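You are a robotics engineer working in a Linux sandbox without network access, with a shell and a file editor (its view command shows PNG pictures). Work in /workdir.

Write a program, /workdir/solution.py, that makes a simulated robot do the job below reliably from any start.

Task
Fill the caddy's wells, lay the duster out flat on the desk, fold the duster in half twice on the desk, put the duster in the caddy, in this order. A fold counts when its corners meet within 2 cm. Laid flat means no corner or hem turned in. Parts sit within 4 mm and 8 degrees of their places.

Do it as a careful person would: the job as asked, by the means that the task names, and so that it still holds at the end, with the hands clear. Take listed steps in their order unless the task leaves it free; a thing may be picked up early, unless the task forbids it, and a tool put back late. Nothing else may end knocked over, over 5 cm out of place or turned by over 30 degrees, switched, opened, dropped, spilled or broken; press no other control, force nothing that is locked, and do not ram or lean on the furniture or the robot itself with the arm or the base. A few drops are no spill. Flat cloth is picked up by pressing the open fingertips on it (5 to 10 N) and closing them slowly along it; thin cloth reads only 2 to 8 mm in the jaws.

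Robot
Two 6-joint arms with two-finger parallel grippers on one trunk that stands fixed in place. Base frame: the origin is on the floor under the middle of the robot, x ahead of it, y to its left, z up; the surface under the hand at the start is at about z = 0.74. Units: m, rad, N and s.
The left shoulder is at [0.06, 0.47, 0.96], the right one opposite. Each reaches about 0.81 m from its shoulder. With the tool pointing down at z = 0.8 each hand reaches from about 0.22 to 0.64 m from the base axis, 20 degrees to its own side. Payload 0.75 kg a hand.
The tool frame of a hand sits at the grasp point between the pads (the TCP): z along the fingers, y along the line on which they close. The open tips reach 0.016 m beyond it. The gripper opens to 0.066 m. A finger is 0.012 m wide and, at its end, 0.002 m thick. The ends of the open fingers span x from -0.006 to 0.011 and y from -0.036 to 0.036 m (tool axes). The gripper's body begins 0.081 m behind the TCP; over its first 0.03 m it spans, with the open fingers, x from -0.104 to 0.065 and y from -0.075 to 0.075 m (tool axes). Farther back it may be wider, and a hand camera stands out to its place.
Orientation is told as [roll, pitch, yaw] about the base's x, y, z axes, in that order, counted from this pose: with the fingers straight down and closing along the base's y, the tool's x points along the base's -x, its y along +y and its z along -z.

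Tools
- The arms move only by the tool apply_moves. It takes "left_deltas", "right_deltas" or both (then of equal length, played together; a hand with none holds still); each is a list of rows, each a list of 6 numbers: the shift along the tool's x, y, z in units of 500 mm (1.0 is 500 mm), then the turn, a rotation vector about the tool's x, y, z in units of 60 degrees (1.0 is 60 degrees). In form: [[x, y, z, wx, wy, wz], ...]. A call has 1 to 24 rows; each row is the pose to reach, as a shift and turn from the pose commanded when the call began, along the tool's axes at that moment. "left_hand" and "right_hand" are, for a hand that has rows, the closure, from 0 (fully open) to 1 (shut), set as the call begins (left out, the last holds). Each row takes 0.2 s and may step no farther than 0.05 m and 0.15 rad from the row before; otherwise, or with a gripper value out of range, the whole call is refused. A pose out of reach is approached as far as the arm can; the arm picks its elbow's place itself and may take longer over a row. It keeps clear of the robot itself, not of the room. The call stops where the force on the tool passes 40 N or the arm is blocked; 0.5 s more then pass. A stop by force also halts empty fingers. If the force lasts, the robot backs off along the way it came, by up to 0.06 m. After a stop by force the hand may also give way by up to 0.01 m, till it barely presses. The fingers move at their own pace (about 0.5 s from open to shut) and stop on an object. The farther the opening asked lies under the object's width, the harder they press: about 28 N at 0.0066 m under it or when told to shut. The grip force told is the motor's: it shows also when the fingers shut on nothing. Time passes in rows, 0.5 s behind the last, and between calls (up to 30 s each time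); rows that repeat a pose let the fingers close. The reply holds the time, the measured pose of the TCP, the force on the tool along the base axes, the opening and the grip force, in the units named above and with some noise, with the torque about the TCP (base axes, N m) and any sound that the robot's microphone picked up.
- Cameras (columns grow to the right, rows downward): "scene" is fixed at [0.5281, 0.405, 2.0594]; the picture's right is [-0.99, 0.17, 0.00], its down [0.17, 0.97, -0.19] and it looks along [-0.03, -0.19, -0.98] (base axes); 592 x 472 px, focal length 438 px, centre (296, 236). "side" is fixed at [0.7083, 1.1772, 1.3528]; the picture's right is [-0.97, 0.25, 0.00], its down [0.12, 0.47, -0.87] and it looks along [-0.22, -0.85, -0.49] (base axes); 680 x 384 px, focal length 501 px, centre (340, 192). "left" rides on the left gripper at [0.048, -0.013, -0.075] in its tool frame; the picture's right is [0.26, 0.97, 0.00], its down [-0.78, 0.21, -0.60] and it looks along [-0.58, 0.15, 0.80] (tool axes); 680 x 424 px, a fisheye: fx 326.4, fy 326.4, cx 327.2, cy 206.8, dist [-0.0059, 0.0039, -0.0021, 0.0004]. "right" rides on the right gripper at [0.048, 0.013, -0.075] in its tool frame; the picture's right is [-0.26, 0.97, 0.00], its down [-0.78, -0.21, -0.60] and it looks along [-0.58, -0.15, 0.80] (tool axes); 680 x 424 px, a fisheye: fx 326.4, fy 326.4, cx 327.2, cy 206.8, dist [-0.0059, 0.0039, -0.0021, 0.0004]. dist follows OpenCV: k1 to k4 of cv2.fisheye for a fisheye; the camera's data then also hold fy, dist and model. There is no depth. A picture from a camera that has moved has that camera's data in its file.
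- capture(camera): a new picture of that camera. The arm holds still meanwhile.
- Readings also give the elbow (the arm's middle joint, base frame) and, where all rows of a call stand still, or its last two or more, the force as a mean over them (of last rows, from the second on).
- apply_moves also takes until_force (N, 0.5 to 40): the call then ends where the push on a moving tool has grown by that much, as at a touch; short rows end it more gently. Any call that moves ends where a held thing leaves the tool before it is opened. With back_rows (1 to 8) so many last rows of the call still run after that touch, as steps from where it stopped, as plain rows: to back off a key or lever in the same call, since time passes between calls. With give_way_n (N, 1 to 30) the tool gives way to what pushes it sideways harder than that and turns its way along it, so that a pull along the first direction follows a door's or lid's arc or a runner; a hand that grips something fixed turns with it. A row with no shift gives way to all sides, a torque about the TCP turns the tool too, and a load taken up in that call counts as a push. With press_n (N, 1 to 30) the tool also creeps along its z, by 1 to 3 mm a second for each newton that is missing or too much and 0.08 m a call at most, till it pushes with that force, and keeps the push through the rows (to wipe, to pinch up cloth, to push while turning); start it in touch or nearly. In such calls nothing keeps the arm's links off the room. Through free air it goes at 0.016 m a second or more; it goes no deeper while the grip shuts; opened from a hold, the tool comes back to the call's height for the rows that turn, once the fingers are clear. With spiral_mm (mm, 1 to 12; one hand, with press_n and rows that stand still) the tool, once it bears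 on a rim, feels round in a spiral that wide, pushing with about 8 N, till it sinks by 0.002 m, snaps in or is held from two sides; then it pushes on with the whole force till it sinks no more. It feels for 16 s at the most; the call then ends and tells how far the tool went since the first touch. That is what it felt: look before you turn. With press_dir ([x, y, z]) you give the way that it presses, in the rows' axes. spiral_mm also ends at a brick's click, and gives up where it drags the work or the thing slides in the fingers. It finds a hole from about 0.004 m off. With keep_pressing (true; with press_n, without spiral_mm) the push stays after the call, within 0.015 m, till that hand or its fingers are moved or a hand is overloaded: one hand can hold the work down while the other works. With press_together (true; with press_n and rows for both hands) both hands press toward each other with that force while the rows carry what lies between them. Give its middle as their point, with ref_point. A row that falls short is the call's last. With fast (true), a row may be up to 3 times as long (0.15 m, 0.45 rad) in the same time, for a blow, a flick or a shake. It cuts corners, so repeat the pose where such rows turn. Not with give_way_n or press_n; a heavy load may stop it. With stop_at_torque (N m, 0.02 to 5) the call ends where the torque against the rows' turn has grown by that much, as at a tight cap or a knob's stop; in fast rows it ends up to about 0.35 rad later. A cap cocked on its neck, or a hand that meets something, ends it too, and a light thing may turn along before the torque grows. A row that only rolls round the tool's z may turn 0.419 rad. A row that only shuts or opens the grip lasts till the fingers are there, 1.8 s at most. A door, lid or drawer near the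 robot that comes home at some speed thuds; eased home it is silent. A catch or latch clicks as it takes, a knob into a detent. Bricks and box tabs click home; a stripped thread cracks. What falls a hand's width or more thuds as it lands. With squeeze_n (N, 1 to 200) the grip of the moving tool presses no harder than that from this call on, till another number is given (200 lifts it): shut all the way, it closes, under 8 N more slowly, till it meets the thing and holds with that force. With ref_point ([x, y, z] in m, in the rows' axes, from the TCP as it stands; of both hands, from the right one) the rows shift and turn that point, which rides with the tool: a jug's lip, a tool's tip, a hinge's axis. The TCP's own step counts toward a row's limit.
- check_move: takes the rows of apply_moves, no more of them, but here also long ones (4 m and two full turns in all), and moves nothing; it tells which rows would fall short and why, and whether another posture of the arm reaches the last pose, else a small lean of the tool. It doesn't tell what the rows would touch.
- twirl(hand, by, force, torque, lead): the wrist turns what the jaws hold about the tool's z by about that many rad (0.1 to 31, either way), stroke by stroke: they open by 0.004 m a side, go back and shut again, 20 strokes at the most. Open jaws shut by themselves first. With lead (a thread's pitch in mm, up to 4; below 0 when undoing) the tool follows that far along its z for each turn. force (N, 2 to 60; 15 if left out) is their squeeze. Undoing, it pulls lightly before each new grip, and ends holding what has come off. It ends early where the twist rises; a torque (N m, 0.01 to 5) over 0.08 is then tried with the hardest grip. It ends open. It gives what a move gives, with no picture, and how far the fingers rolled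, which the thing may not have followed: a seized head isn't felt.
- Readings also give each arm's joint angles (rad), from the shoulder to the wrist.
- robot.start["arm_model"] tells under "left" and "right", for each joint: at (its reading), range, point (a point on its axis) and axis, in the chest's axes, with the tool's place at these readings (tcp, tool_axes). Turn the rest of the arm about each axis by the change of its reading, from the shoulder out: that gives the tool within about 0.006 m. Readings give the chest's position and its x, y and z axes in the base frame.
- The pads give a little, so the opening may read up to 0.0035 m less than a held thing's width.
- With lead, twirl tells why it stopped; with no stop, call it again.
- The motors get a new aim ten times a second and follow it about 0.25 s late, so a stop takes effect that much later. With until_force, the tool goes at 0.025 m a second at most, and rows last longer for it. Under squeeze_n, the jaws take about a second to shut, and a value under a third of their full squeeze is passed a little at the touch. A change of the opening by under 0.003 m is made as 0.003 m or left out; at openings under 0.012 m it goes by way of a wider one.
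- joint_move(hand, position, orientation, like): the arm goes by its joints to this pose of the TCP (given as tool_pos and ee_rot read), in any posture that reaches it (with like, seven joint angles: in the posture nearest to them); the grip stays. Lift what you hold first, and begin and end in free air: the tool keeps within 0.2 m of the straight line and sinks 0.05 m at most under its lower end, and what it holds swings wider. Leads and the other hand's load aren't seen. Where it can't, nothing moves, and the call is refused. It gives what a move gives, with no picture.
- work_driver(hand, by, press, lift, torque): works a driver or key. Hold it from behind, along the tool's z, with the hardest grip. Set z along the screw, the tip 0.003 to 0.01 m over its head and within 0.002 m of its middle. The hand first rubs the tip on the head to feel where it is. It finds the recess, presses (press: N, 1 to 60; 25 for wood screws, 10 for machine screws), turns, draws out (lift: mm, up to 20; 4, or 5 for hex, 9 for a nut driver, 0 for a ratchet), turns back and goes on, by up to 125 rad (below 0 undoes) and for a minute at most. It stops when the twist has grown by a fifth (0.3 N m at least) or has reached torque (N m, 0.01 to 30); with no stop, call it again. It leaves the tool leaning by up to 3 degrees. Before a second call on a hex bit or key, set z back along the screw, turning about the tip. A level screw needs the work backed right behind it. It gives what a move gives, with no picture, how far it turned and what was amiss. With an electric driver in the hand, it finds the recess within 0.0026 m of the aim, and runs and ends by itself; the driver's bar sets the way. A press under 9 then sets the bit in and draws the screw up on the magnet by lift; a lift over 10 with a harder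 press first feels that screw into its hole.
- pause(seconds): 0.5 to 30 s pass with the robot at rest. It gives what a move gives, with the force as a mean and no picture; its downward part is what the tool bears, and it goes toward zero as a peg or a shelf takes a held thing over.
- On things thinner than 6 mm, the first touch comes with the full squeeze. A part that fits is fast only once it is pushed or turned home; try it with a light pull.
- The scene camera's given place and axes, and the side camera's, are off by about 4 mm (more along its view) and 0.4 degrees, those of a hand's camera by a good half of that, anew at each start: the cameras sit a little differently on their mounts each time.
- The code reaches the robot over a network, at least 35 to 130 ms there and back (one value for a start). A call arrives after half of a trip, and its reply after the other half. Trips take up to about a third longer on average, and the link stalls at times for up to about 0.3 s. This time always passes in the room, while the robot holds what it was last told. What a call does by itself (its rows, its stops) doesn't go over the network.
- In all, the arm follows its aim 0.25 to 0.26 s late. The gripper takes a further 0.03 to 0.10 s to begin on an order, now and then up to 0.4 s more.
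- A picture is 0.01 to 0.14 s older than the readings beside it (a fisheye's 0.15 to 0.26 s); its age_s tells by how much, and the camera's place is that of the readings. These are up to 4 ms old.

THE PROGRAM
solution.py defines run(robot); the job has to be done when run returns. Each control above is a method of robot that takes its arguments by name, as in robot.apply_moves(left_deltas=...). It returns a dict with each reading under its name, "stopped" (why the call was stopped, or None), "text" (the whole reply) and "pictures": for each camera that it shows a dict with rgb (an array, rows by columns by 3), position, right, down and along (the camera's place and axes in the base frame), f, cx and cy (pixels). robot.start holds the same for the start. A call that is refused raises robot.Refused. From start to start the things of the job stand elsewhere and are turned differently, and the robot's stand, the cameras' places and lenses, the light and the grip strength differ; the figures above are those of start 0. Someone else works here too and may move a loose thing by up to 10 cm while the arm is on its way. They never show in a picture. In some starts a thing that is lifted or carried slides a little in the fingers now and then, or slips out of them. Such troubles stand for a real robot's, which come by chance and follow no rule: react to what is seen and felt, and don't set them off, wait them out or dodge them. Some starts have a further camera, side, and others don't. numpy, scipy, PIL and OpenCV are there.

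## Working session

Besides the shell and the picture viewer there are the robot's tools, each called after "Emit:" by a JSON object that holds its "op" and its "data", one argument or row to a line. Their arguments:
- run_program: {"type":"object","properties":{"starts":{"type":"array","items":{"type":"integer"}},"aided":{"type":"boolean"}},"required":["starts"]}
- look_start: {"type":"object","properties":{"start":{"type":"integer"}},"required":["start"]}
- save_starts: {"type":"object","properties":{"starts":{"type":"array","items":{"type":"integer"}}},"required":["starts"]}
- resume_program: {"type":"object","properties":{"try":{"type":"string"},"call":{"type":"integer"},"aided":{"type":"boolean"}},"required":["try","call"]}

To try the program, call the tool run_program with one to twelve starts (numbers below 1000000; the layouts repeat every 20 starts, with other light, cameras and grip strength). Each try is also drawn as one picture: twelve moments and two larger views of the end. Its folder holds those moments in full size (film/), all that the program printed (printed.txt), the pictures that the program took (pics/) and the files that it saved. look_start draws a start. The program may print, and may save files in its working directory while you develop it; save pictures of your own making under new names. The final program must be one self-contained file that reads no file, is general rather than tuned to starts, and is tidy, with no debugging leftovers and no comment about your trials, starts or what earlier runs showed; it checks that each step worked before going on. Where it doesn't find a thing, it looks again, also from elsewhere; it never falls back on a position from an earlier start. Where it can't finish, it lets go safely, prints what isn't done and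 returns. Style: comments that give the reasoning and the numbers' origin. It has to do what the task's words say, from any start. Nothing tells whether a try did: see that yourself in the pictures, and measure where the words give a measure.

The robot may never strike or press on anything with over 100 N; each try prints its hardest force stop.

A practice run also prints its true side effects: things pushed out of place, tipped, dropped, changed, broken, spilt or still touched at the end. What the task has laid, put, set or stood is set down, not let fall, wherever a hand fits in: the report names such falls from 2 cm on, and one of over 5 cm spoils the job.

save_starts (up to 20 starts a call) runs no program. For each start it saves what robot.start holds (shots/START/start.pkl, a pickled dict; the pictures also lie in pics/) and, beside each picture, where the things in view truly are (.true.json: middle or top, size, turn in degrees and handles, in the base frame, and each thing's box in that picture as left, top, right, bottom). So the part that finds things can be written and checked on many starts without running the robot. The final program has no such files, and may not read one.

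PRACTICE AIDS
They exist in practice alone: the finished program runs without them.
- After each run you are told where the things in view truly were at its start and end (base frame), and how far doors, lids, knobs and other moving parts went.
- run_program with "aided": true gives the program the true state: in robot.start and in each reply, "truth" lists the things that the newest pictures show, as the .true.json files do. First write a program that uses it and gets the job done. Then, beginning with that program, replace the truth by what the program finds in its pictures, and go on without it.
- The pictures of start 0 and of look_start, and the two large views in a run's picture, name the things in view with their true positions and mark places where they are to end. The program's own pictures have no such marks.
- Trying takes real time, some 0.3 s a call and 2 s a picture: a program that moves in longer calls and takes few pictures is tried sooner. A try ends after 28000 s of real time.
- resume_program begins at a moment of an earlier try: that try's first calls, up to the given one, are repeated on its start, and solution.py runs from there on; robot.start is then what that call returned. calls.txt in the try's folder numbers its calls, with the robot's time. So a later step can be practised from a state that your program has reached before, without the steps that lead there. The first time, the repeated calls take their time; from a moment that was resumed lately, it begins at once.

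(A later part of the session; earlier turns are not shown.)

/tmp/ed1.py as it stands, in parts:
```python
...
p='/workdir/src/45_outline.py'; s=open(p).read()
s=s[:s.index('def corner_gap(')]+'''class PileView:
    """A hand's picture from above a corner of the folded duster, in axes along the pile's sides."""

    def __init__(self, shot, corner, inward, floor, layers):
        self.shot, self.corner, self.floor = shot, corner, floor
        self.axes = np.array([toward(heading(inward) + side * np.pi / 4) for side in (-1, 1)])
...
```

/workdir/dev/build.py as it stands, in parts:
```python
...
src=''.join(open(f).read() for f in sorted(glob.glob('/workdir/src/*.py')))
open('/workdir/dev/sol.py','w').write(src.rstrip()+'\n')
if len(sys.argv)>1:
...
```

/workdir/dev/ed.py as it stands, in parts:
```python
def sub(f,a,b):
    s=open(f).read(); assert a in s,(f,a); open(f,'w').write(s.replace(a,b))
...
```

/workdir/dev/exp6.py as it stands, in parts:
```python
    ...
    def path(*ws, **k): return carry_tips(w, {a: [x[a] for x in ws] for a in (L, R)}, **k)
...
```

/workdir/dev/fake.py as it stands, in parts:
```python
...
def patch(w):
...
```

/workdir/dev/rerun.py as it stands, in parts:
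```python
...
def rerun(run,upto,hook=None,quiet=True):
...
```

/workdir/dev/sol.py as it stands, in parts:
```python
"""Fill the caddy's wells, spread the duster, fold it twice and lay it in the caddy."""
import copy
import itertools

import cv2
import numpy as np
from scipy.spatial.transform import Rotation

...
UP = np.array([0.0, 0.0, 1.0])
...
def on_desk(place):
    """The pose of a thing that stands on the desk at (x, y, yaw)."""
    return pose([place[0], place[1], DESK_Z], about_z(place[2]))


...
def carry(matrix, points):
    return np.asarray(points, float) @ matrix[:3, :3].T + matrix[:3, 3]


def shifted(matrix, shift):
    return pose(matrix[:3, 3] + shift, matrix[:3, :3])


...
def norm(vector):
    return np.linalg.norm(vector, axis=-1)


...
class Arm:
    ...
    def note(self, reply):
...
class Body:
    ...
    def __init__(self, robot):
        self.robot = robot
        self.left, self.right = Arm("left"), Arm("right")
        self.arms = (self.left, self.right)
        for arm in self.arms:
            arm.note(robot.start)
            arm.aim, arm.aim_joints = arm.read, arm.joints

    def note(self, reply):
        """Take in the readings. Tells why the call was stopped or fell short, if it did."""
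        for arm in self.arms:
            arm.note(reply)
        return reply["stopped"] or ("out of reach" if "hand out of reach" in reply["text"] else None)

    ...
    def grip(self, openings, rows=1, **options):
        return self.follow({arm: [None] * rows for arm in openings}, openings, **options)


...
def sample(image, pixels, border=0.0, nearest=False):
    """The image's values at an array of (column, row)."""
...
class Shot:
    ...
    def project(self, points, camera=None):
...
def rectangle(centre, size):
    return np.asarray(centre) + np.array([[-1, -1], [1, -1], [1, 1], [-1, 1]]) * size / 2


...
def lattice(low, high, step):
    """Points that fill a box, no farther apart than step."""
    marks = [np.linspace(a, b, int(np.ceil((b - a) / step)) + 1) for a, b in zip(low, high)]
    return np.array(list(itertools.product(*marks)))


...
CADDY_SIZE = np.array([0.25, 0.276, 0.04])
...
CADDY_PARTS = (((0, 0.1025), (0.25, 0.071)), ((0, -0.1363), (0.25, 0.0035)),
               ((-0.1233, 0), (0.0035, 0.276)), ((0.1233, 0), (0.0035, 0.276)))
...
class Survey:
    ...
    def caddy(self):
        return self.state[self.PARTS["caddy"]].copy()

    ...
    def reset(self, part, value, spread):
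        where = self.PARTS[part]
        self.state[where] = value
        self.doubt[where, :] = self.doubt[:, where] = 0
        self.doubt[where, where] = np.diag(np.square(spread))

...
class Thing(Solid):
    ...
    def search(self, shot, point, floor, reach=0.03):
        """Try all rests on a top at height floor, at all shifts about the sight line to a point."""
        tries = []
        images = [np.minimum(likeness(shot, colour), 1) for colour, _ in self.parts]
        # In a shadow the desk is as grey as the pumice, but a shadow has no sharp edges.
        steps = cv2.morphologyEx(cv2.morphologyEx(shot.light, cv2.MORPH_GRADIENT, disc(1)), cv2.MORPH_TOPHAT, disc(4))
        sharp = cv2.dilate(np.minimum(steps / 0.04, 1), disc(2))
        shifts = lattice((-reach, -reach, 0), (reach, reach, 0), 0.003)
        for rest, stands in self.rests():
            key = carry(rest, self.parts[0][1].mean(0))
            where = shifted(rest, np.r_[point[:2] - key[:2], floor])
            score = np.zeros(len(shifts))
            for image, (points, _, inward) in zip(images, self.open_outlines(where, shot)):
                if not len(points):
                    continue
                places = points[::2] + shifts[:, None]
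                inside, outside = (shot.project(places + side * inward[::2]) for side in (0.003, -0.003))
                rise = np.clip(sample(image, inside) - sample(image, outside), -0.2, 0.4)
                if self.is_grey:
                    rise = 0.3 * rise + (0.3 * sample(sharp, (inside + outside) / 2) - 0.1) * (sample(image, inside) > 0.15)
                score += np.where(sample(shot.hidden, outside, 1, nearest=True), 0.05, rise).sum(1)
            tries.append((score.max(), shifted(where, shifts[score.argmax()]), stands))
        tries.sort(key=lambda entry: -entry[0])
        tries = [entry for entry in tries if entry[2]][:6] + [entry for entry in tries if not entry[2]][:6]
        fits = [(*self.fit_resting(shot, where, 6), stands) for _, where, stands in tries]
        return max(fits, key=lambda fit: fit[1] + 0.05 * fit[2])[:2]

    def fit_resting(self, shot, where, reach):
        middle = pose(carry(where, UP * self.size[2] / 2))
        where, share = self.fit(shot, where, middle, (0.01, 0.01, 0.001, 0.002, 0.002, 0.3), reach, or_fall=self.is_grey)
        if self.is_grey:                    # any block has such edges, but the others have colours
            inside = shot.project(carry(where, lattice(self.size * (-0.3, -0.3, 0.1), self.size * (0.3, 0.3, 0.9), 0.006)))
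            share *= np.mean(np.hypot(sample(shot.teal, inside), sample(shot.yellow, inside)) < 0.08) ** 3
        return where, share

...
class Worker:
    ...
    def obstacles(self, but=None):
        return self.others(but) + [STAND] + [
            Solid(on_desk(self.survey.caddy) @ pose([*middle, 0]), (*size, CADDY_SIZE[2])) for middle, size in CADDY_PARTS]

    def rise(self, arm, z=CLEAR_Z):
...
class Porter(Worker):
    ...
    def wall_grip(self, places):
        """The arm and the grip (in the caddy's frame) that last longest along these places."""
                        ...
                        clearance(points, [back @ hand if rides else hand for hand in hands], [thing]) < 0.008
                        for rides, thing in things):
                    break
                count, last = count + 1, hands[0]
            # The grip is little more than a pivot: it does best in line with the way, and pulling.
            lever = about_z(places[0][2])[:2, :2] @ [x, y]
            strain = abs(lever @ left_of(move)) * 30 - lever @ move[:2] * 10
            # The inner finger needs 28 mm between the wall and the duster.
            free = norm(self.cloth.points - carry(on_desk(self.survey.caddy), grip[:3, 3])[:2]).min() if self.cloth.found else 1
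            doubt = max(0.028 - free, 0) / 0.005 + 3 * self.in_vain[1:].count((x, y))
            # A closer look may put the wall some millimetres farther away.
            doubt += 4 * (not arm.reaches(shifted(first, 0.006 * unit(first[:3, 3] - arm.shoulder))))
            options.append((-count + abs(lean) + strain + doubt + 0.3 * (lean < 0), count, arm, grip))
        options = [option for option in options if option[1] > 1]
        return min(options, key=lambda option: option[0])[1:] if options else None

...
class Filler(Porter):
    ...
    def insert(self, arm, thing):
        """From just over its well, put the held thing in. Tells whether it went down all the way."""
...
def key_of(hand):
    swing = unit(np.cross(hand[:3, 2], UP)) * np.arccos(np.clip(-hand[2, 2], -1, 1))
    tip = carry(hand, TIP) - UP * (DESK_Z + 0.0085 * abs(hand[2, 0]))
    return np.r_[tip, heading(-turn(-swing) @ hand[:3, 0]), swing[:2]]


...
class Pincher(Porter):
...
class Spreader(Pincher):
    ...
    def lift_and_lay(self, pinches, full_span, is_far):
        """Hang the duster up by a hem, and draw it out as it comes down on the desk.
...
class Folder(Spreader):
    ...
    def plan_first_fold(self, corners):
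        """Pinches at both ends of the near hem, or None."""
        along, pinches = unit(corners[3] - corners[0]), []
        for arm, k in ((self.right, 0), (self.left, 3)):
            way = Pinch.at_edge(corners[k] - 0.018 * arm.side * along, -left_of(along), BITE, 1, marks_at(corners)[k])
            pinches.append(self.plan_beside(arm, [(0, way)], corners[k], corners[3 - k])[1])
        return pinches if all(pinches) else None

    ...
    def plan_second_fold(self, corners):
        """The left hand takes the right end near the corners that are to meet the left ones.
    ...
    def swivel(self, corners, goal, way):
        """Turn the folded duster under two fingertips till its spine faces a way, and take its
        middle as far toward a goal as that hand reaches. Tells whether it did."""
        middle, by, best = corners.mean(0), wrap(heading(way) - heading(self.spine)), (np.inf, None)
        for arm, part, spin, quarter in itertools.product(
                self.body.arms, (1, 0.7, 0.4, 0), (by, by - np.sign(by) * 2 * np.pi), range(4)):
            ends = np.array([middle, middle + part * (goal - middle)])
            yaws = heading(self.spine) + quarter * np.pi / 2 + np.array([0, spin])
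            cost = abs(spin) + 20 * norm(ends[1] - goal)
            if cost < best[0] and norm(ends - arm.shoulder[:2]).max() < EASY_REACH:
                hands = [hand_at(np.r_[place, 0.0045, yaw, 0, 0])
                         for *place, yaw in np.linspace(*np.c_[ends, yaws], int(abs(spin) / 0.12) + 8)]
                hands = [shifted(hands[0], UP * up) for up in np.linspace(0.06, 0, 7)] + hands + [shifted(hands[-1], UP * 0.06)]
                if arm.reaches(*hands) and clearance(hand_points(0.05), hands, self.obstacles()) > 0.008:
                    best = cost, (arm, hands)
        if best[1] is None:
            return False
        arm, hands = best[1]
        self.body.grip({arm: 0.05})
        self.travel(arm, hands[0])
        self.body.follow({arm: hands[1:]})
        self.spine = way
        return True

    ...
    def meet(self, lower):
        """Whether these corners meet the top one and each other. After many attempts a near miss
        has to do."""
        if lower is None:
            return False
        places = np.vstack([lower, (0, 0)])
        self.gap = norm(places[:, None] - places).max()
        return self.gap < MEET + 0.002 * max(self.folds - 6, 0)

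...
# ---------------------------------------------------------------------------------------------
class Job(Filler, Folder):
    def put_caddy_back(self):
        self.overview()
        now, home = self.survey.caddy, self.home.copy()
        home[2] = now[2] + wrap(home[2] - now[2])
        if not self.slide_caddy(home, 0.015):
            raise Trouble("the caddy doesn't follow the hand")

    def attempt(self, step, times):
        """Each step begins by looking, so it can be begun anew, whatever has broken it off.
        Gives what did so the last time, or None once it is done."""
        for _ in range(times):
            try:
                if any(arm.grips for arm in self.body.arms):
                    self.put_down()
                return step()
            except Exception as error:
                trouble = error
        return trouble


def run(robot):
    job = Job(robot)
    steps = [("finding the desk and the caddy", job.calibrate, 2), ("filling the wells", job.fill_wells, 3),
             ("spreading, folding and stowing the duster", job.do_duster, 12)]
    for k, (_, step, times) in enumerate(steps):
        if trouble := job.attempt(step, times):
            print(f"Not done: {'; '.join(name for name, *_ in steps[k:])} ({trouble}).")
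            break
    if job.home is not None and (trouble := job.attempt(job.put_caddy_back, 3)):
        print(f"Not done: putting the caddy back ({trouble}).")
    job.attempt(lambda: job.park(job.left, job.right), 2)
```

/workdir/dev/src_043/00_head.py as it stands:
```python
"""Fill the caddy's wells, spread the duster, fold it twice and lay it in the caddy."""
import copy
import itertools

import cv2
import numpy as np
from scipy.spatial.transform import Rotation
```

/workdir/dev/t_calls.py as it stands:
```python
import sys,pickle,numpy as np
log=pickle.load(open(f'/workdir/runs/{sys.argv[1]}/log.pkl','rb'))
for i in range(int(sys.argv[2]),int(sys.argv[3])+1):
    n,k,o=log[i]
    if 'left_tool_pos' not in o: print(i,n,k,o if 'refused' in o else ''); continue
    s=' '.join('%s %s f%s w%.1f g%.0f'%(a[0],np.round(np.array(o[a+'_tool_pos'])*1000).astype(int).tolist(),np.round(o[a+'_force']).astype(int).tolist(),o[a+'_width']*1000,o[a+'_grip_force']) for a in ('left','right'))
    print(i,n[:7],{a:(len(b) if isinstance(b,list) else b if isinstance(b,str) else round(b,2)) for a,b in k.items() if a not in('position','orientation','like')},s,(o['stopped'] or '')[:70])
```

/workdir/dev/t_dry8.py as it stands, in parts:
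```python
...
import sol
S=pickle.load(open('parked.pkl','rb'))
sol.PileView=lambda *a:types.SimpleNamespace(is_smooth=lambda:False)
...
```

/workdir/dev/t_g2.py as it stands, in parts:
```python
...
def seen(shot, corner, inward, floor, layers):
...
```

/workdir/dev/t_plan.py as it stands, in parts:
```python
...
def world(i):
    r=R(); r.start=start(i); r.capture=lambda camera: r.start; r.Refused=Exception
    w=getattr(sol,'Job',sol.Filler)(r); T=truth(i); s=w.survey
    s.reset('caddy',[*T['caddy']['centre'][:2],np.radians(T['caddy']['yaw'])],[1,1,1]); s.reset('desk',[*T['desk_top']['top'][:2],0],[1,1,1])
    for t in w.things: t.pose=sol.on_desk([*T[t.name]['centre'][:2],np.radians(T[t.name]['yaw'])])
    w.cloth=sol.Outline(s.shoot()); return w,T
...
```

```bash
cd /workdir && python3 - <<'E'
import sys; sys.path.insert(0,'/workdir/dev')
from ed import *
sub('src/47_things.py','''                    rise = 0.3 * rise + (0.3 * sample(sharp, (inside + outside) / 2) - 0.1) * (sample(image, inside) > 0.15)
''','''                    sharpness = 0.3 * sample(sharp, (inside + outside) / 2) - 0.1
                    rise = 0.3 * rise + sharpness * (sample(image, inside) > 0.15)
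''')
sub('src/47_things.py','''            inside = shot.project(carry(where, lattice(self.size * (-0.3, -0.3, 0.1), self.size * (0.3, 0.3, 0.9), 0.006)))
''','''            core = lattice(self.size * (-0.3, -0.3, 0.1), self.size * (0.3, 0.3, 0.9), 0.006)
            inside = shot.project(carry(where, core))
''')
sub('src/50_worker.py','''(*size, CADDY_SIZE[2])) for middle, size in CADDY_PARTS]''','''(*size, CADDY_SIZE[2]))
            for middle, size in CADDY_PARTS]''')
sub('src/60_caddy.py','''            free = norm(self.cloth.points - carry(on_desk(self.survey.caddy), grip[:3, 3])[:2]).min() if self.cloth.found else 1
''','''            spot = carry(on_desk(self.survey.caddy), grip[:3, 3])[:2]
            free = norm(self.cloth.points - spot).min() if self.cloth.found else 1
''')
sub('src/78_fold.py','''                hands = [shifted(hands[0], UP * up) for up in np.linspace(0.06, 0, 7)] + hands + [shifted(hands[-1], UP * 0.06)]
''','''                hands = ([shifted(hands[0], UP * up) for up in np.linspace(0.06, 0, 7)]
                         + hands + [shifted(hands[-1], UP * 0.06)])
''')
sub('src/00_head.py','''"""Fill the caddy's wells, spread the duster, fold it twice and lay it in the caddy."""''','''"""Fill the caddy's wells, spread the duster, fold it twice and lay it in the caddy.

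The arms are soft and the cameras sit a little off, so both are first calibrated on the desk and
the caddy, and every grasp is aimed with the camera of the hand that makes it. Each step is checked
in a picture. A duster whose corners don't meet is shaken out, spread and folded again.
Units are m, rad and N, in the base frame unless said otherwise.
"""''')
E
sed -n 125,156p src/47_things.py; python3 dev/build.py; cd dev; cat > t_dry9.py <<'E'
from t_plan import *; from fake import patch; import pickle,sys,types
from sol import *
import sol
S=pickle.load(open('parked.pkl','rb'))
for i in (0,6,19):
    w,T=world(i); patch(w); w.__class__=sol.Job; w.survey.reset('caddy',S[i][1],[1,1,1]); y=w.flat_y; X=w.near_x+.035
    w.pulled,w.missed,w.areas,w.turn_over=[],[],[],False
    for t in w.things: t.in_well=True
    w.cloth=types.SimpleNamespace(points=np.zeros((1,2)),middle=np.zeros(2),drawn=None)
    for width,far in ((.313,False),(.25,False),(.24,True)):
        c=np.array([[X,y-width/2],[X+.3,y-width/2],[X+.3,y+width/2],[X,y+width/2]]); ps=w.plan_first_fold(c)
        if not ps: print('no plan'); continue
        ld=w.lead; seen=[]
        def lead(*a,**k): o=sol.Pincher.lead(w,*a,**k); seen.append((o,round(1000*(key_of(w.left.pose)[1]-key_of(w.right.pose)[1])))); return o
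        w.lead=lead; w.lift_and_lay(ps,.278,far); print(i,width,far,seen)
    c=rectangle((X+.078,.23),np.array([.155,.32])); c=np.roll(c,-np.argmin(c.sum(1)),0); p=w.plan_second_fold(c); print(p and p[1][-1])
E
python3 t_dry9.py; cat > /tmp/d.py <<'E'
import sys; sys.path.insert(0,'/workdir/dev')
from rerun import *
import sol
def hook(m,r):
    m.Porter.wall_grip=lambda s,places,old=m.Porter.wall_grip: (print(r.i,[(c[0],c[1].name,c[2][:3,3],c[2][:3,2]) for c in (old(s,places),sol.Porter.wall_grip(s,places))],file=sys.stderr),old(s,places))[1]
rerun('043_start399',196,hook)
E
python3 /tmp/d.py
```

```text
        sharp = cv2.dilate(np.minimum(steps / 0.04, 1), disc(2))
        shifts = lattice((-reach, -reach, 0), (reach, reach, 0), 0.003)
        for rest, stands in self.rests():
            key = carry(rest, self.parts[0][1].mean(0))
            where = shifted(rest, np.r_[point[:2] - key[:2], floor])
            score = np.zeros(len(shifts))
            for image, (points, _, inward) in zip(images, self.open_outlines(where, shot)):
                if not len(points):
                    continue
                places = points[::2] + shifts[:, None]
                inside, outside = (shot.project(places + side * inward[::2]) for side in (0.003, -0.003))
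                rise = np.clip(sample(image, inside) - sample(image, outside), -0.2, 0.4)
                if self.is_grey:
                    sharpness = 0.3 * sample(sharp, (inside + outside) / 2) - 0.1
                    rise = 0.3 * rise + sharpness * (sample(image, inside) > 0.15)
                score += np.where(sample(shot.hidden, outside, 1, nearest=True), 0.05, rise).sum(1)
            tries.append((score.max(), shifted(where, shifts[score.argmax()]), stands))
        tries.sort(key=lambda entry: -entry[0])
        tries = [entry for entry in tries if entry[2]][:6] + [entry for entry in tries if not entry[2]][:6]
        fits = [(*self.fit_resting(shot, where, 6), stands) for _, where, stands in tries]
        return max(fits, key=lambda fit: fit[1] + 0.05 * fit[2])[:2]

    def fit_resting(self, shot, where, reach):
        middle = pose(carry(where, UP * self.size[2] / 2))
        where, share = self.fit(shot, where, middle, (0.01, 0.01, 0.001, 0.002, 0.002, 0.3), reach, or_fall=self.is_grey)
        if self.is_grey:                    # any block has such edges, but the others have colours
            core = lattice(self.size * (-0.3, -0.3, 0.1), self.size * (0.3, 0.3, 0.9), 0.006)
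            inside = shot.project(carry(where, core))
            share *= np.mean(np.hypot(sample(shot.teal, inside), sample(shot.yellow, inside)) < 0.08) ** 3
        return where, share

    def fit(self, shot, where, pivot, spread, reach, least=0.07, or_fall=False):
0 0.313 False [(True, 278), (True, 278)]
0 0.25 False [(True, 244), (True, 269), (True, 278), (True, 278)]
0 0.24 True [(True, 234), (True, 259), (True, 278), (True, 278)]
[ 0.402  0.372  0.019  0.    -0.3    0.   ]
6 0.313 False [(True, 278), (True, 278)]
6 0.25 False [(True, 244), (True, 269), (True, 278), (True, 278)]
6 0.24 True [(True, 234), (True, 259), (True, 278), (True, 278)]
[ 0.402  0.372  0.019  0.    -0.3    0.   ]
19 0.313 False [(True, 278), (True, 278)]
19 0.25 False [(True, 244), (True, 269), (True, 278), (True, 278)]
19 0.24 True [(True, 234), (True, 259), (True, 278), (True, 278)]
[ 0.402  0.372  0.019  0.    -0.3    0.   ]
43 [(3, 'right', array([-0.123,  0.005,  0.037]), array([ 0.,  0., -1.])), (3, 'right', array([-0.123,  0.005,  0.037]), array([ 0.,  0., -1.]))]
194 [(7, 'right', array([-0.123, -0.04 ,  0.037]), array([ 0.,  0., -1.])), (7, 'right', array([-0.123, -0.04 ,  0.037]), array([-0.   , -0.247, -0.969]))]
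```

```bash
cd /workdir && python3 - <<'E'
import sys; sys.path.insert(0,'/workdir/dev')
from ed import *
sub('src/20_arms.py','''        self.arms = (self.left, self.right)
        for arm in self.arms:
            arm.note(robot.start)
''','''        self.arms = (self.left, self.right)
        self.time = 0.0
        for arm in self.arms:
            arm.note(robot.start)
''')
sub('src/20_arms.py','''        for arm in self.arms:
            arm.note(reply)
''','''        self.time = reply.get("t", self.time)
        for arm in self.arms:
            arm.note(reply)
''')
sub('src/78_fold.py','max(self.folds - 6, 0)','max(self.folds - 4, 0)')
sub('src/90_job.py','''class Job(Filler, Folder):''','''PATIENCE = 3000                             # s, six times what the job takes when all goes well


class Job(Filler, Folder):''')
sub('src/90_job.py','''                trouble = error
        return trouble''','''                trouble = error
            if self.body.time > PATIENCE:
                break
        return trouble''')
sub('src/90_job.py','job.do_duster, 12)','job.do_duster, 10)')
E
python3 dev/build.py && cp -r src dev/src_049 && cp solution.py dev/solution_049.py && tail -42 solution.py && cat > /tmp/d.py <<'E'
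# replay a logged try against the clean build as far as their calls agree
import sys,pickle; sys.path.insert(0,'/workdir')
import importlib.util
spec=importlib.util.spec_from_file_location('s','/workdir/dev/sol.py'); m=importlib.util.module_from_spec(spec); spec.loader.exec_module(m)
log=pickle.load(open('/workdir/runs/048_start404/log.pkl','rb'))
class Stop(BaseException): pass
class R:
    start=log[0][2]; i=0; Refused=type('Refused',(Exception,),{})
    def __getattr__(s,n):
        def f(**k):
            s.i+=1
            if s.i>=len(log) or log[s.i][0]!=n: raise Stop
            return log[s.i][2]
        return f
r=R()
try: m.run(r); print('ran to end',r.i,len(log))
except Stop: print('diverged at',r.i,len(log))
E
python3 /tmp/d.py
```

```text
# ---------------------------------------------------------------------------------------------
# The job
# ---------------------------------------------------------------------------------------------
PATIENCE = 3000                             # s, six times what the job takes when all goes well


class Job(Filler, Folder):
    def put_caddy_back(self):
        self.overview()
        now, home = self.survey.caddy, self.home.copy()
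        home[2] = now[2] + wrap(home[2] - now[2])
        if not self.slide_caddy(home, 0.015):
            raise Trouble("the caddy doesn't follow the hand")

    def attempt(self, step, times):
        """Each step begins by looking, so it can be begun anew, whatever has broken it off.
        Gives what did so the last time, or None once it is done."""
        for _ in range(times):
            try:
                if any(arm.grips for arm in self.body.arms):
                    self.put_down()
                return step()
            except Exception as error:
                trouble = error
            if self.body.time > PATIENCE:
                break
        return trouble


def run(robot):
    job = Job(robot)
    steps = [("finding the desk and the caddy", job.calibrate, 2), ("filling the wells", job.fill_wells, 3),
             ("spreading, folding and stowing the duster", job.do_duster, 10)]
    for k, (_, step, times) in enumerate(steps):
        if trouble := job.attempt(step, times):
            print(f"Not done: {'; '.join(name for name, *_ in steps[k:])} ({trouble}).")
            break
    if job.home is not None and (trouble := job.attempt(job.put_caddy_back, 3)):
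        print(f"Not done: putting the caddy back ({trouble}).")
    job.attempt(lambda: job.park(job.left, job.right), 2)
diverged at 319 358
```

```bash
cd /workdir && python3 dev/t_calls.py 048_start404 308 324 | cut -c1-110; sed -i 's/if s.i>=len(log) or log\[s.i\]\[0\]!=n: raise Stop/if s.i>=len(log) or log[s.i][0]!=n:\n                import traceback; print(n,[f.name for f in traceback.extract_stack()]); raise Stop\n            if s.i>270 and n=="apply_moves": print(s.i,[len(k.get(a+"_deltas",[]))-len(log[s.i][1].get(a+"_deltas",[])) for a in ("left","right")],end=" ")/' /tmp/d.py && python3 /tmp/d.py
```

```text
308 apply_m {'right_deltas': 3} l [136, 231, 1077] f[1, -4, 1] w0.0 g15 r [498, -148, 780] f[-13, -9, 4] w56.1
309 apply_m {'right_deltas': 2} l [136, 231, 1077] f[2, -4, 0] w0.0 g14 r [500, -148, 782] f[-15, -8, 2] w56.1
310 apply_m {'right_deltas': 4} l [136, 231, 1077] f[1, -3, 0] w0.0 g14 r [501, -150, 765] f[-7, -4, 14] w56.8
311 apply_m {'right_deltas': 2} l [136, 232, 1077] f[0, -4, 1] w0.0 g15 r [501, -150, 765] f[-6, -2, 12] w56.8
312 apply_m {'squeeze_n': 60, 'right_deltas': 3, 'right_hand': 1.0} l [136, 232, 1077] f[0, -3, 0] w0.0 g14 r 
313 apply_m {'right_deltas': 24} l [136, 232, 1077] f[1, -3, 0] w0.0 g14 r [555, -363, 793] f[1, 2, 4] w9.2 g2
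314 apply_m {'right_deltas': 1, 'right_hand': 0.47} l [136, 232, 1077] f[-1, -2, 0] w0.0 g14 r [555, -364, 793
315 apply_m {'right_deltas': 10} l [136, 232, 1077] f[-1, -2, 0] w0.0 g15 r [561, -372, 896] f[-1, 0, -7] w35.
316 apply_m {'right_deltas': 3} l [136, 232, 1077] f[1, -2, 0] w0.0 g14 r [561, -373, 997] f[-17, -3, -6] w35.
317 joint_m {'hand': 'right'} l [136, 232, 1077] f[2, -2, 0] w0.0 g14 r [128, -235, 1082] f[3, 9, 7] w35.0 g0 
318 capture {'camera': 'scene'} 
319 capture {'camera': 'scene'} 
320 apply_m {'right_deltas': 1, 'right_hand': 0.0} l [135, 232, 1077] f[0, -3, -1] w0.0 g14 r [126, -236, 1082
321 joint_m {'hand': 'right'} l [135, 232, 1077] f[1, -3, 0] w0.0 g14 r [486, -316, 932] f[-15, -5, -1] w66.0 
322 apply_m {'right_deltas': 4} l [135, 232, 1077] f[1, -3, -1] w0.0 g14 r [485, -316, 868] f[3, 1, 4] w66.0 g
323 capture {'camera': 'right'} 
324 apply_m {'right_deltas': 5} l [135, 232, 1077] f[0, -3, 0] w0.0 g14 r [484, -317, 1007] f[0, 0, -6] w66.0 
271 [0, 0] 272 [0, 0] 274 [0, 0] 275 [0, 0] 276 [0, 0] 277 [0, 0] 280 [0, 0] 282 [0, 0] 284 [0, 0] 287 [0, 0] 289 [0, 0] 290 [0, 0] 291 [0, 0] 292 [0, 0] 296 [0, 0] 298 [0, 0] 299 [0, 0] 300 [0, 0] 304 [0, 0] 306 [0, 0] 308 [0, 0] 309 [0, 0] 310 [0, 0] 311 [0, 0] 312 [0, 0] 313 [0, 0] 314 [0, 0] 315 [0, 0] 316 [0, 0] apply_moves ['<module>', 'run', 'attempt', 'do_duster', 'lies_stowed', 'all_four_meet', 'inspect', 'grip', 'follow', 'play', 'f']
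diverged at 319 358
```

Emit:
{"op": "run_program", "data": {
  "starts": [420,421,422,423,424,425,426,427,428,429,430,431]
}}

```text
start 420: the program ran to its end; ended at 844 s after 631 calls; force stops 0; side effects: none; picture: runs/049_start420/film.png
truly, at the start (base frame, m): caddy middle [0.658, -0.248, 0.76], turned 158.0 degrees; polish bottle middle [0.415, -0.307, 0.797], turned 150.0 degrees; pot brush middle [0.317, -0.331, 0.776], turned -156.0 degrees; pumice block middle [0.409, -0.189, 0.775], turned -67.0 degrees; dry sponge middle [0.377, -0.412, 0.782], turned -104.0 degrees; duster middle [0.425, 0.207, 0.762], its own corners [[0.549, 0.235, 0.761], [0.466, 0.282, 0.743], [0.351, 0.147, 0.744], [0.496, 0.093, 0.743]], 28% lying open; desk top [0.599, 0.09, 0.74], turned 90.0 degrees; caddy top [0.671, -0.217, 0.745], turned 158.0 degrees
truly, at the end (base frame, m): caddy middle [0.658, -0.252, 0.76], turned 158.0 degrees; polish bottle middle [0.709, -0.382, 0.802], turned 168.0 degrees; pot brush middle [0.646, -0.358, 0.781], turned -132.0 degrees; pumice block middle [0.584, -0.332, 0.78], turned -21.0 degrees; dry sponge middle [0.53, -0.31, 0.787], turned -22.0 degrees; duster middle [0.653, -0.214, 0.759], its own corners [[0.561, -0.26, 0.768], [0.551, -0.253, 0.761], [0.556, -0.255, 0.754], [0.561, -0.264, 0.751]], 26% lying open; desk top [0.599, 0.09, 0.74], turned 90.0 degrees; caddy top [0.671, -0.22, 0.745], turned 158.0 degrees

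start 421: the program ran to its end; ended at 567 s after 427 calls; force stops 0; side effects: none; picture: runs/049_start421/film.png
truly, at the start (base frame, m): caddy middle [0.543, -0.214, 0.76], turned -20.0 degrees; polish bottle middle [0.307, -0.236, 0.797], turned -46.0 degrees; pot brush middle [0.32, -0.346, 0.776], turned -39.0 degrees; pumice block middle [0.33, -0.063, 0.775], turned -124.0 degrees; dry sponge middle [0.422, 0.044, 0.782], turned 104.0 degrees; duster middle [0.443, 0.437, 0.763], its own corners [[0.571, 0.451, 0.761], [0.499, 0.503, 0.743], [0.386, 0.389, 0.743], [0.489, 0.311, 0.743]], 28% lying open; desk top [0.599, 0.19, 0.74], turned 90.0 degrees; caddy top [0.532, -0.246, 0.745], turned -20.0 degrees
truly, at the end (base frame, m): caddy middle [0.548, -0.214, 0.76], turned -20.0 degrees; polish bottle middle [0.494, -0.085, 0.802], turned -144.0 degrees; pot brush middle [0.559, -0.108, 0.781], turned -21.0 degrees; pumice block middle [0.622, -0.131, 0.78], turned 158.0 degrees; dry sponge middle [0.677, -0.154, 0.787], turned 160.0 degrees; duster middle [0.519, -0.239, 0.758], its own corners [[0.423, -0.279, 0.753], [0.428, -0.284, 0.748], [0.43, -0.293, 0.765], [0.416, -0.288, 0.756]], 27% lying open; desk top [0.599, 0.19, 0.74], turned 90.0 degrees; caddy top [0.536, -0.246, 0.745], turned -20.0 degrees

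start 422: the program ran to its end; ended at 1942 s after 1290 calls; force stops 0; side effects: none; picture: runs/049_start422/film.png
truly, at the start (base frame, m): caddy middle [0.636, -0.173, 0.76], turned -146.0 degrees; polish bottle middle [0.339, -0.124, 0.797], turned -72.0 degrees; pot brush middle [0.334, -0.386, 0.776], turned -114.0 degrees; pumice block middle [0.325, -0.215, 0.775], turned -35.0 degrees; dry sponge middle [0.313, -0.001, 0.782], turned -68.0 degrees; duster middle [0.444, 0.367, 0.763], its own corners [[0.552, 0.294, 0.757], [0.535, 0.406, 0.743], [0.363, 0.375, 0.743], [0.398, 0.24, 0.747]], 28% lying open; desk top [0.549, 0.14, 0.74], turned 90.0 degrees; caddy top [0.617, -0.145, 0.745], turned -146.0 degrees
truly, at the end (base frame, m): caddy middle [0.636, -0.171, 0.76], turned -145.0 degrees; polish bottle middle [0.773, -0.2, 0.802], turned -115.0 degrees; pot brush middle [0.717, -0.24, 0.781], turned 178.0 degrees; pumice block middle [0.662, -0.279, 0.78], turned -145.0 degrees; dry sponge middle [0.613, -0.314, 0.787], turned -145.0 degrees; duster middle [0.617, -0.14, 0.759], its own corners [[0.645, -0.039, 0.748], [0.64, -0.039, 0.773], [0.657, -0.038, 0.759], [0.654, -0.043, 0.753]], 26% lying open; desk top [0.549, 0.14, 0.74], turned 90.0 degrees; caddy top [0.617, -0.143, 0.745], turned -145.0 degrees

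start 423: the program ran to its end; ended at 619 s after 497 calls; force stops 0; side effects: none; picture: runs/049_start423/film.png
truly, at the start (base frame, m): caddy middle [0.499, -0.297, 0.76], turned -2.0 degrees; polish bottle middle [0.506, -0.084, 0.797], turned 162.0 degrees; pot brush middle [0.298, -0.265, 0.776], turned -85.0 degrees; pumice block middle [0.548, -0.001, 0.775], turned 108.0 degrees; dry sponge middle [0.386, 0.106, 0.782], turned -27.0 degrees; duster middle [0.467, 0.414, 0.761], its own corners [[0.599, 0.422, 0.759], [0.524, 0.482, 0.743], [0.416, 0.371, 0.743], [0.513, 0.29, 0.746]], 28% lying open; desk top [0.599, 0.19, 0.74], turned 90.0 degrees; caddy top [0.498, -0.331, 0.745], turned -2.0 degrees
truly, at the end (base frame, m): caddy middle [0.5, -0.296, 0.76], turned -2.0 degrees; polish bottle middle [0.408, -0.188, 0.802], turned -171.0 degrees; pot brush middle [0.476, -0.191, 0.781], turned -68.0 degrees; pumice block middle [0.543, -0.194, 0.78], turned -1.0 degrees; dry sponge middle [0.601, -0.195, 0.787], turned -2.0 degrees; duster middle [0.478, -0.323, 0.758], its own corners [[0.4, -0.397, 0.753], [0.404, -0.394, 0.748], [0.419, -0.407, 0.764], [0.404, -0.41, 0.757]], 28% lying open; desk top [0.599, 0.19, 0.74], turned 90.0 degrees; caddy top [0.499, -0.33, 0.745], turned -2.0 degrees

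start 424: the program ran to its end; ended at 425 s after 349 calls; force stops 0; side effects: none; picture: runs/049_start424/film.png
truly, at the start (base frame, m): caddy middle [0.577, -0.357, 0.76], turned 35.0 degrees; polish bottle middle [0.339, -0.032, 0.797], turned -63.0 degrees; pot brush middle [0.287, -0.382, 0.776], turned 130.0 degrees; pumice block middle [0.275, -0.234, 0.775], turned 178.0 degrees; dry sponge middle [0.333, -0.173, 0.782], turned 18.0 degrees; duster middle [0.31, 0.287, 0.762], its own corners [[0.435, 0.266, 0.76], [0.379, 0.338, 0.745], [0.239, 0.25, 0.744], [0.328, 0.152, 0.743]], 28% lying open; desk top [0.499, 0.09, 0.74], turned 90.0 degrees; caddy top [0.596, -0.385, 0.745], turned 35.0 degrees
truly, at the end (base frame, m): caddy middle [0.576, -0.357, 0.76], turned 35.0 degrees; polish bottle middle [0.438, -0.326, 0.802], turned -78.0 degrees; pot brush middle [0.495, -0.287, 0.781], turned 141.0 degrees; pumice block middle [0.55, -0.249, 0.78], turned -144.0 degrees; dry sponge middle [0.598, -0.214, 0.787], turned 36.0 degrees; duster middle [0.608, -0.376, 0.758], its own corners [[0.612, -0.275, 0.748], [0.621, -0.273, 0.75], [0.624, -0.265, 0.759], [0.614, -0.273, 0.773]], 27% lying open; desk top [0.499, 0.09, 0.74], turned 90.0 degrees; caddy top [0.596, -0.385, 0.745], turned 35.0 degrees

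start 425: the program ran to its end; ended at 1084 s after 769 calls; force stops 0; side effects: none; picture: runs/049_start425/film.png
truly, at the start (base frame, m): caddy middle [0.555, -0.154, 0.76], turned -30.0 degrees; polish bottle middle [0.334, -0.279, 0.797], turned -120.0 degrees; pot brush middle [0.303, -0.385, 0.776], turned 178.0 degrees; pumice block middle [0.307, -0.193, 0.775], turned 146.0 degrees; dry sponge middle [0.317, -0.042, 0.782], turned -48.0 degrees; duster middle [0.468, 0.329, 0.763], its own corners [[0.596, 0.334, 0.762], [0.526, 0.395, 0.743], [0.396, 0.288, 0.744], [0.515, 0.205, 0.743]], 28% lying open; desk top [0.549, 0.14, 0.74], turned 90.0 degrees; caddy top [0.538, -0.184, 0.745], turned -30.0 degrees
truly, at the end (base frame, m): caddy middle [0.556, -0.162, 0.76], turned -32.0 degrees; polish bottle middle [0.529, -0.024, 0.802], turned -33.0 degrees; pot brush middle [0.588, -0.06, 0.781], turned 174.0 degrees; pumice block middle [0.646, -0.095, 0.78], turned 148.0 degrees; dry sponge middle [0.696, -0.127, 0.787], turned -32.0 degrees; duster middle [0.529, -0.19, 0.758], its own corners [[0.429, -0.224, 0.748], [0.428, -0.215, 0.754], [0.422, -0.219, 0.759], [0.431, -0.227, 0.773]], 26% lying open; desk top [0.549, 0.14, 0.74], turned 90.0 degrees; caddy top [0.538, -0.191, 0.745], turned -32.0 degrees

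start 426: the program ran to its end; ended at 701 s after 532 calls; force stops 0; side effects: none; picture: runs/049_start426/film.png
truly, at the start (base frame, m): caddy middle [0.623, -0.329, 0.76], turned -35.0 degrees; polish bottle middle [0.379, -0.306, 0.797], turned -153.0 degrees; pot brush middle [0.301, -0.269, 0.776], turned 94.0 degrees; pumice block middle [0.357, -0.467, 0.775], turned 30.0 degrees; dry sponge middle [0.331, -0.196, 0.782], turned -90.0 degrees; duster middle [0.492, 0.225, 0.76], its own corners [[0.621, 0.19, 0.761], [0.573, 0.285, 0.743], [0.414, 0.207, 0.743], [0.49, 0.087, 0.746]], 29% lying open; desk top [0.599, -0.01, 0.74], turned 90.0 degrees; caddy top [0.604, -0.357, 0.745], turned -35.0 degrees
truly, at the end (base frame, m): caddy middle [0.622, -0.339, 0.76], turned -35.0 degrees; polish bottle middle [0.604, -0.199, 0.802], turned -140.0 degrees; pot brush middle [0.659, -0.239, 0.781], turned 123.0 degrees; pumice block middle [0.714, -0.279, 0.78], turned 142.0 degrees; dry sponge middle [0.763, -0.313, 0.787], turned -35.0 degrees; duster middle [0.591, -0.363, 0.758], its own corners [[0.487, -0.386, 0.753], [0.494, -0.393, 0.748], [0.491, -0.393, 0.767], [0.481, -0.386, 0.76]], 27% lying open; desk top [0.599, -0.01, 0.74], turned 90.0 degrees; caddy top [0.603, -0.367, 0.745], turned -35.0 degrees

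start 427: the program ran to its end; ended at 817 s after 600 calls; force stops 0; side effects: none; picture: runs/049_start427/film.png
truly, at the start (base frame, m): caddy middle [0.7, -0.236, 0.76], turned -171.0 degrees; polish bottle middle [0.352, -0.349, 0.797], turned 154.0 degrees; pot brush middle [0.491, -0.209, 0.776], turned -137.0 degrees; pumice block middle [0.343, -0.041, 0.775], turned -57.0 degrees; dry sponge middle [0.355, -0.125, 0.782], turned -11.0 degrees; duster middle [0.419, 0.338, 0.762], its own corners [[0.54, 0.277, 0.744], [0.508, 0.386, 0.743], [0.37, 0.342, 0.743], [0.405, 0.212, 0.745]], 31% lying open; desk top [0.599, 0.09, 0.74], turned 90.0 degrees; caddy top [0.695, -0.202, 0.745], turned -171.0 degrees
truly, at the end (base frame, m): caddy middle [0.697, -0.239, 0.76], turned -171.0 degrees; polish bottle middle [0.806, -0.328, 0.802], turned -153.0 degrees; pot brush middle [0.74, -0.337, 0.781], turned -114.0 degrees; pumice block middle [0.673, -0.346, 0.78], turned 9.0 degrees; dry sponge middle [0.616, -0.354, 0.787], turned 8.0 degrees; duster middle [0.678, -0.209, 0.759], its own corners [[0.613, -0.288, 0.754], [0.621, -0.294, 0.749], [0.619, -0.295, 0.766], [0.609, -0.296, 0.761]], 26% lying open; desk top [0.599, 0.09, 0.74], turned 90.0 degrees; caddy top [0.692, -0.206, 0.745], turned -171.0 degrees

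start 428: the program ran to its end; ended at 631 s after 483 calls; force stops 0; side effects: none; picture: runs/049_start428/film.png
truly, at the start (base frame, m): caddy middle [0.628, -0.114, 0.76], turned -116.0 degrees; polish bottle middle [0.386, -0.049, 0.797], turned -27.0 degrees; pot brush middle [0.375, -0.268, 0.776], turned 142.0 degrees; pumice block middle [0.296, -0.44, 0.775], turned 1.0 degrees; dry sponge middle [0.396, 0.055, 0.782], turned -177.0 degrees; duster middle [0.442, 0.238, 0.763], its own corners [[0.567, 0.236, 0.756], [0.503, 0.311, 0.744], [0.328, 0.196, 0.744], [0.485, 0.112, 0.743]], 29% lying open; desk top [0.599, 0.09, 0.74], turned 90.0 degrees; caddy top [0.598, -0.099, 0.745], turned -116.0 degrees
truly, at the end (base frame, m): caddy middle [0.628, -0.123, 0.76], turned -116.0 degrees; polish bottle middle [0.763, -0.083, 0.802], turned 21.0 degrees; pot brush middle [0.733, -0.144, 0.781], turned -116.0 degrees; pumice block middle [0.703, -0.203, 0.78], turned 63.0 degrees; dry sponge middle [0.676, -0.256, 0.787], turned -117.0 degrees; duster middle [0.595, -0.127, 0.758], its own corners [[0.627, -0.231, 0.76], [0.626, -0.228, 0.754], [0.635, -0.225, 0.748], [0.64, -0.223, 0.766]], 26% lying open; desk top [0.599, 0.09, 0.74], turned 90.0 degrees; caddy top [0.597, -0.108, 0.745], turned -116.0 degrees

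start 429: the program ran to its end; ended at 678 s after 504 calls; force stops 0; side effects: none; picture: runs/049_start429/film.png
truly, at the start (base frame, m): caddy middle [0.653, -0.269, 0.76], turned 165.0 degrees; polish bottle middle [0.432, -0.348, 0.797], turned 115.0 degrees; pot brush middle [0.434, -0.488, 0.776], turned 166.0 degrees; pumice block middle [0.382, -0.275, 0.775], turned 69.0 degrees; dry sponge middle [0.385, -0.127, 0.782], turned 84.0 degrees; duster middle [0.479, 0.211, 0.762], its own corners [[0.598, 0.245, 0.757], [0.526, 0.289, 0.743], [0.4, 0.142, 0.744], [0.565, 0.116, 0.743]], 29% lying open; desk top [0.649, 0.04, 0.74], turned 90.0 degrees; caddy top [0.662, -0.236, 0.745], turned 165.0 degrees
truly, at the end (base frame, m): caddy middle [0.652, -0.275, 0.76], turned 165.0 degrees; polish bottle middle [0.716, -0.4, 0.802], turned 147.0 degrees; pot brush middle [0.651, -0.382, 0.781], turned -155.0 degrees; pumice block middle [0.587, -0.363, 0.78], turned 164.0 degrees; dry sponge middle [0.53, -0.348, 0.787], turned 164.0 degrees; duster middle [0.648, -0.245, 0.758], its own corners [[0.557, -0.292, 0.754], [0.562, -0.302, 0.748], [0.56, -0.307, 0.766], [0.553, -0.3, 0.758]], 27% lying open; desk top [0.649, 0.04, 0.74], turned 90.0 degrees; caddy top [0.661, -0.242, 0.745], turned 165.0 degrees

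start 430: the program ran to its end; ended at 1212 s after 838 calls; force stops 0; side effects: none; picture: runs/049_start430/film.png
truly, at the start (base frame, m): caddy middle [0.685, -0.235, 0.76], turned 29.0 degrees; polish bottle middle [0.318, -0.151, 0.797], turned -74.0 degrees; pot brush middle [0.325, -0.366, 0.776], turned 106.0 degrees; pumice block middle [0.411, -0.056, 0.775], turned 177.0 degrees; dry sponge middle [0.372, -0.283, 0.782], turned 176.0 degrees; duster middle [0.414, 0.287, 0.763], its own corners [[0.535, 0.32, 0.763], [0.455, 0.366, 0.743], [0.34, 0.235, 0.744], [0.484, 0.172, 0.743]], 27% lying open; desk top [0.599, 0.09, 0.74], turned 90.0 degrees; caddy top [0.701, -0.265, 0.745], turned 29.0 degrees
truly, at the end (base frame, m): caddy middle [0.683, -0.237, 0.76], turned 28.0 degrees; polish bottle middle [0.551, -0.19, 0.802], turned -147.0 degrees; pot brush middle [0.612, -0.158, 0.781], turned 64.0 degrees; pumice block middle [0.67, -0.127, 0.78], turned 29.0 degrees; dry sponge middle [0.721, -0.099, 0.787], turned 28.0 degrees; duster middle [0.71, -0.259, 0.758], its own corners [[0.743, -0.158, 0.753], [0.745, -0.156, 0.768], [0.738, -0.161, 0.769], [0.731, -0.157, 0.75]], 26% lying open; desk top [0.599, 0.09, 0.74], turned 90.0 degrees; caddy top [0.699, -0.267, 0.745], turned 28.0 degrees

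start 431: the program ran to its end; ended at 763 s after 574 calls; force stops 0; side effects: none; picture: runs/049_start431/film.png
truly, at the start (base frame, m): caddy middle [0.577, -0.308, 0.76], turned 28.0 degrees; polish bottle middle [0.288, -0.269, 0.797], turned 147.0 degrees; pot brush middle [0.414, -0.58, 0.776], turned -7.0 degrees; pumice block middle [0.355, -0.372, 0.775], turned -104.0 degrees; dry sponge middle [0.304, -0.118, 0.782], turned 93.0 degrees; duster middle [0.437, 0.124, 0.766], its own corners [[0.548, 0.073, 0.743], [0.5, 0.184, 0.743], [0.372, 0.111, 0.743], [0.437, -0.011, 0.751]], 23% lying open; desk top [0.549, -0.06, 0.74], turned 90.0 degrees; caddy top [0.593, -0.339, 0.745], turned 28.0 degrees
truly, at the end (base frame, m): caddy middle [0.577, -0.314, 0.76], turned 27.0 degrees; polish bottle middle [0.446, -0.264, 0.802], turned 164.0 degrees; pot brush middle [0.508, -0.234, 0.781], turned 32.0 degrees; pumice block middle [0.568, -0.204, 0.78], turned 26.0 degrees; dry sponge middle [0.621, -0.178, 0.787], turned 27.0 degrees; duster middle [0.576, -0.36, 0.758], its own corners [[0.548, -0.457, 0.769], [0.544, -0.46, 0.75], [0.539, -0.459, 0.755], [0.536, -0.463, 0.763]], 26% lying open; desk top [0.549, -0.06, 0.74], turned 90.0 degrees; caddy top [0.593, -0.344, 0.745], turned 27.0 degrees
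```

```bash
cd /workdir; ls runs | tail -15; for d in runs/049*; do echo "== $d"; ls $d | head -20; done 2>/dev/null | head -60; cmp solution.py dev/solution_049.py && echo same; wc -l solution.py
```

```text
048_start414
048_start415
048_start419
049_start420
049_start421
049_start422
049_start423
049_start424
049_start425
049_start426
049_start427
049_start428
049_start429
049_start430
049_start431
== runs/049_start420
calls.txt
film
film.png
pics
printed.txt
solution.py
== runs/049_start421
calls.txt
film
film.png
pics
printed.txt
solution.py
== runs/049_start422
calls.txt
film
film.png
pics
printed.txt
solution.py
== runs/049_start423
calls.txt
film
film.png
pics
printed.txt
solution.py
== runs/049_start424
calls.txt
film
film.png
pics
printed.txt
solution.py
== runs/049_start425
calls.txt
film
film.png
pics
printed.txt
solution.py
== runs/049_start426
calls.txt
film
film.png
pics
printed.txt
solution.py
== runs/049_start427
calls.txt
film
film.png
pics
printed.txt
solution.py
== runs/049_start428
calls.txt
film
film.png
same
2655 solution.py
```

```bash
cd /workdir; for d in runs/049*; do echo "== $d  calls: $(wc -l < $d/calls.txt) pics: $(ls $d/pics | grep -c png)"; cat $d/printed.txt | head -20; done; tail -5 runs/049_start423/calls.txt
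```

```text
== runs/049_start420  calls: 631 pics: 153
== runs/049_start421  calls: 427 pics: 117
== runs/049_start422  calls: 1290 pics: 261
== runs/049_start423  calls: 497 pics: 138
== runs/049_start424  calls: 349 pics: 102
== runs/049_start425  calls: 769 pics: 174
== runs/049_start426  calls: 532 pics: 136
== runs/049_start427  calls: 600 pics: 151
== runs/049_start428  calls: 483 pics: 135
== runs/049_start429  calls: 504 pics: 134
== runs/049_start430  calls: 838 pics: 191
== runs/049_start431  calls: 574 pics: 145
493 614.1 s apply_moves
494 615.2 s apply_moves
495 616.8 s apply_moves
496 619.2 s joint_move
497 619.2 s capture
```

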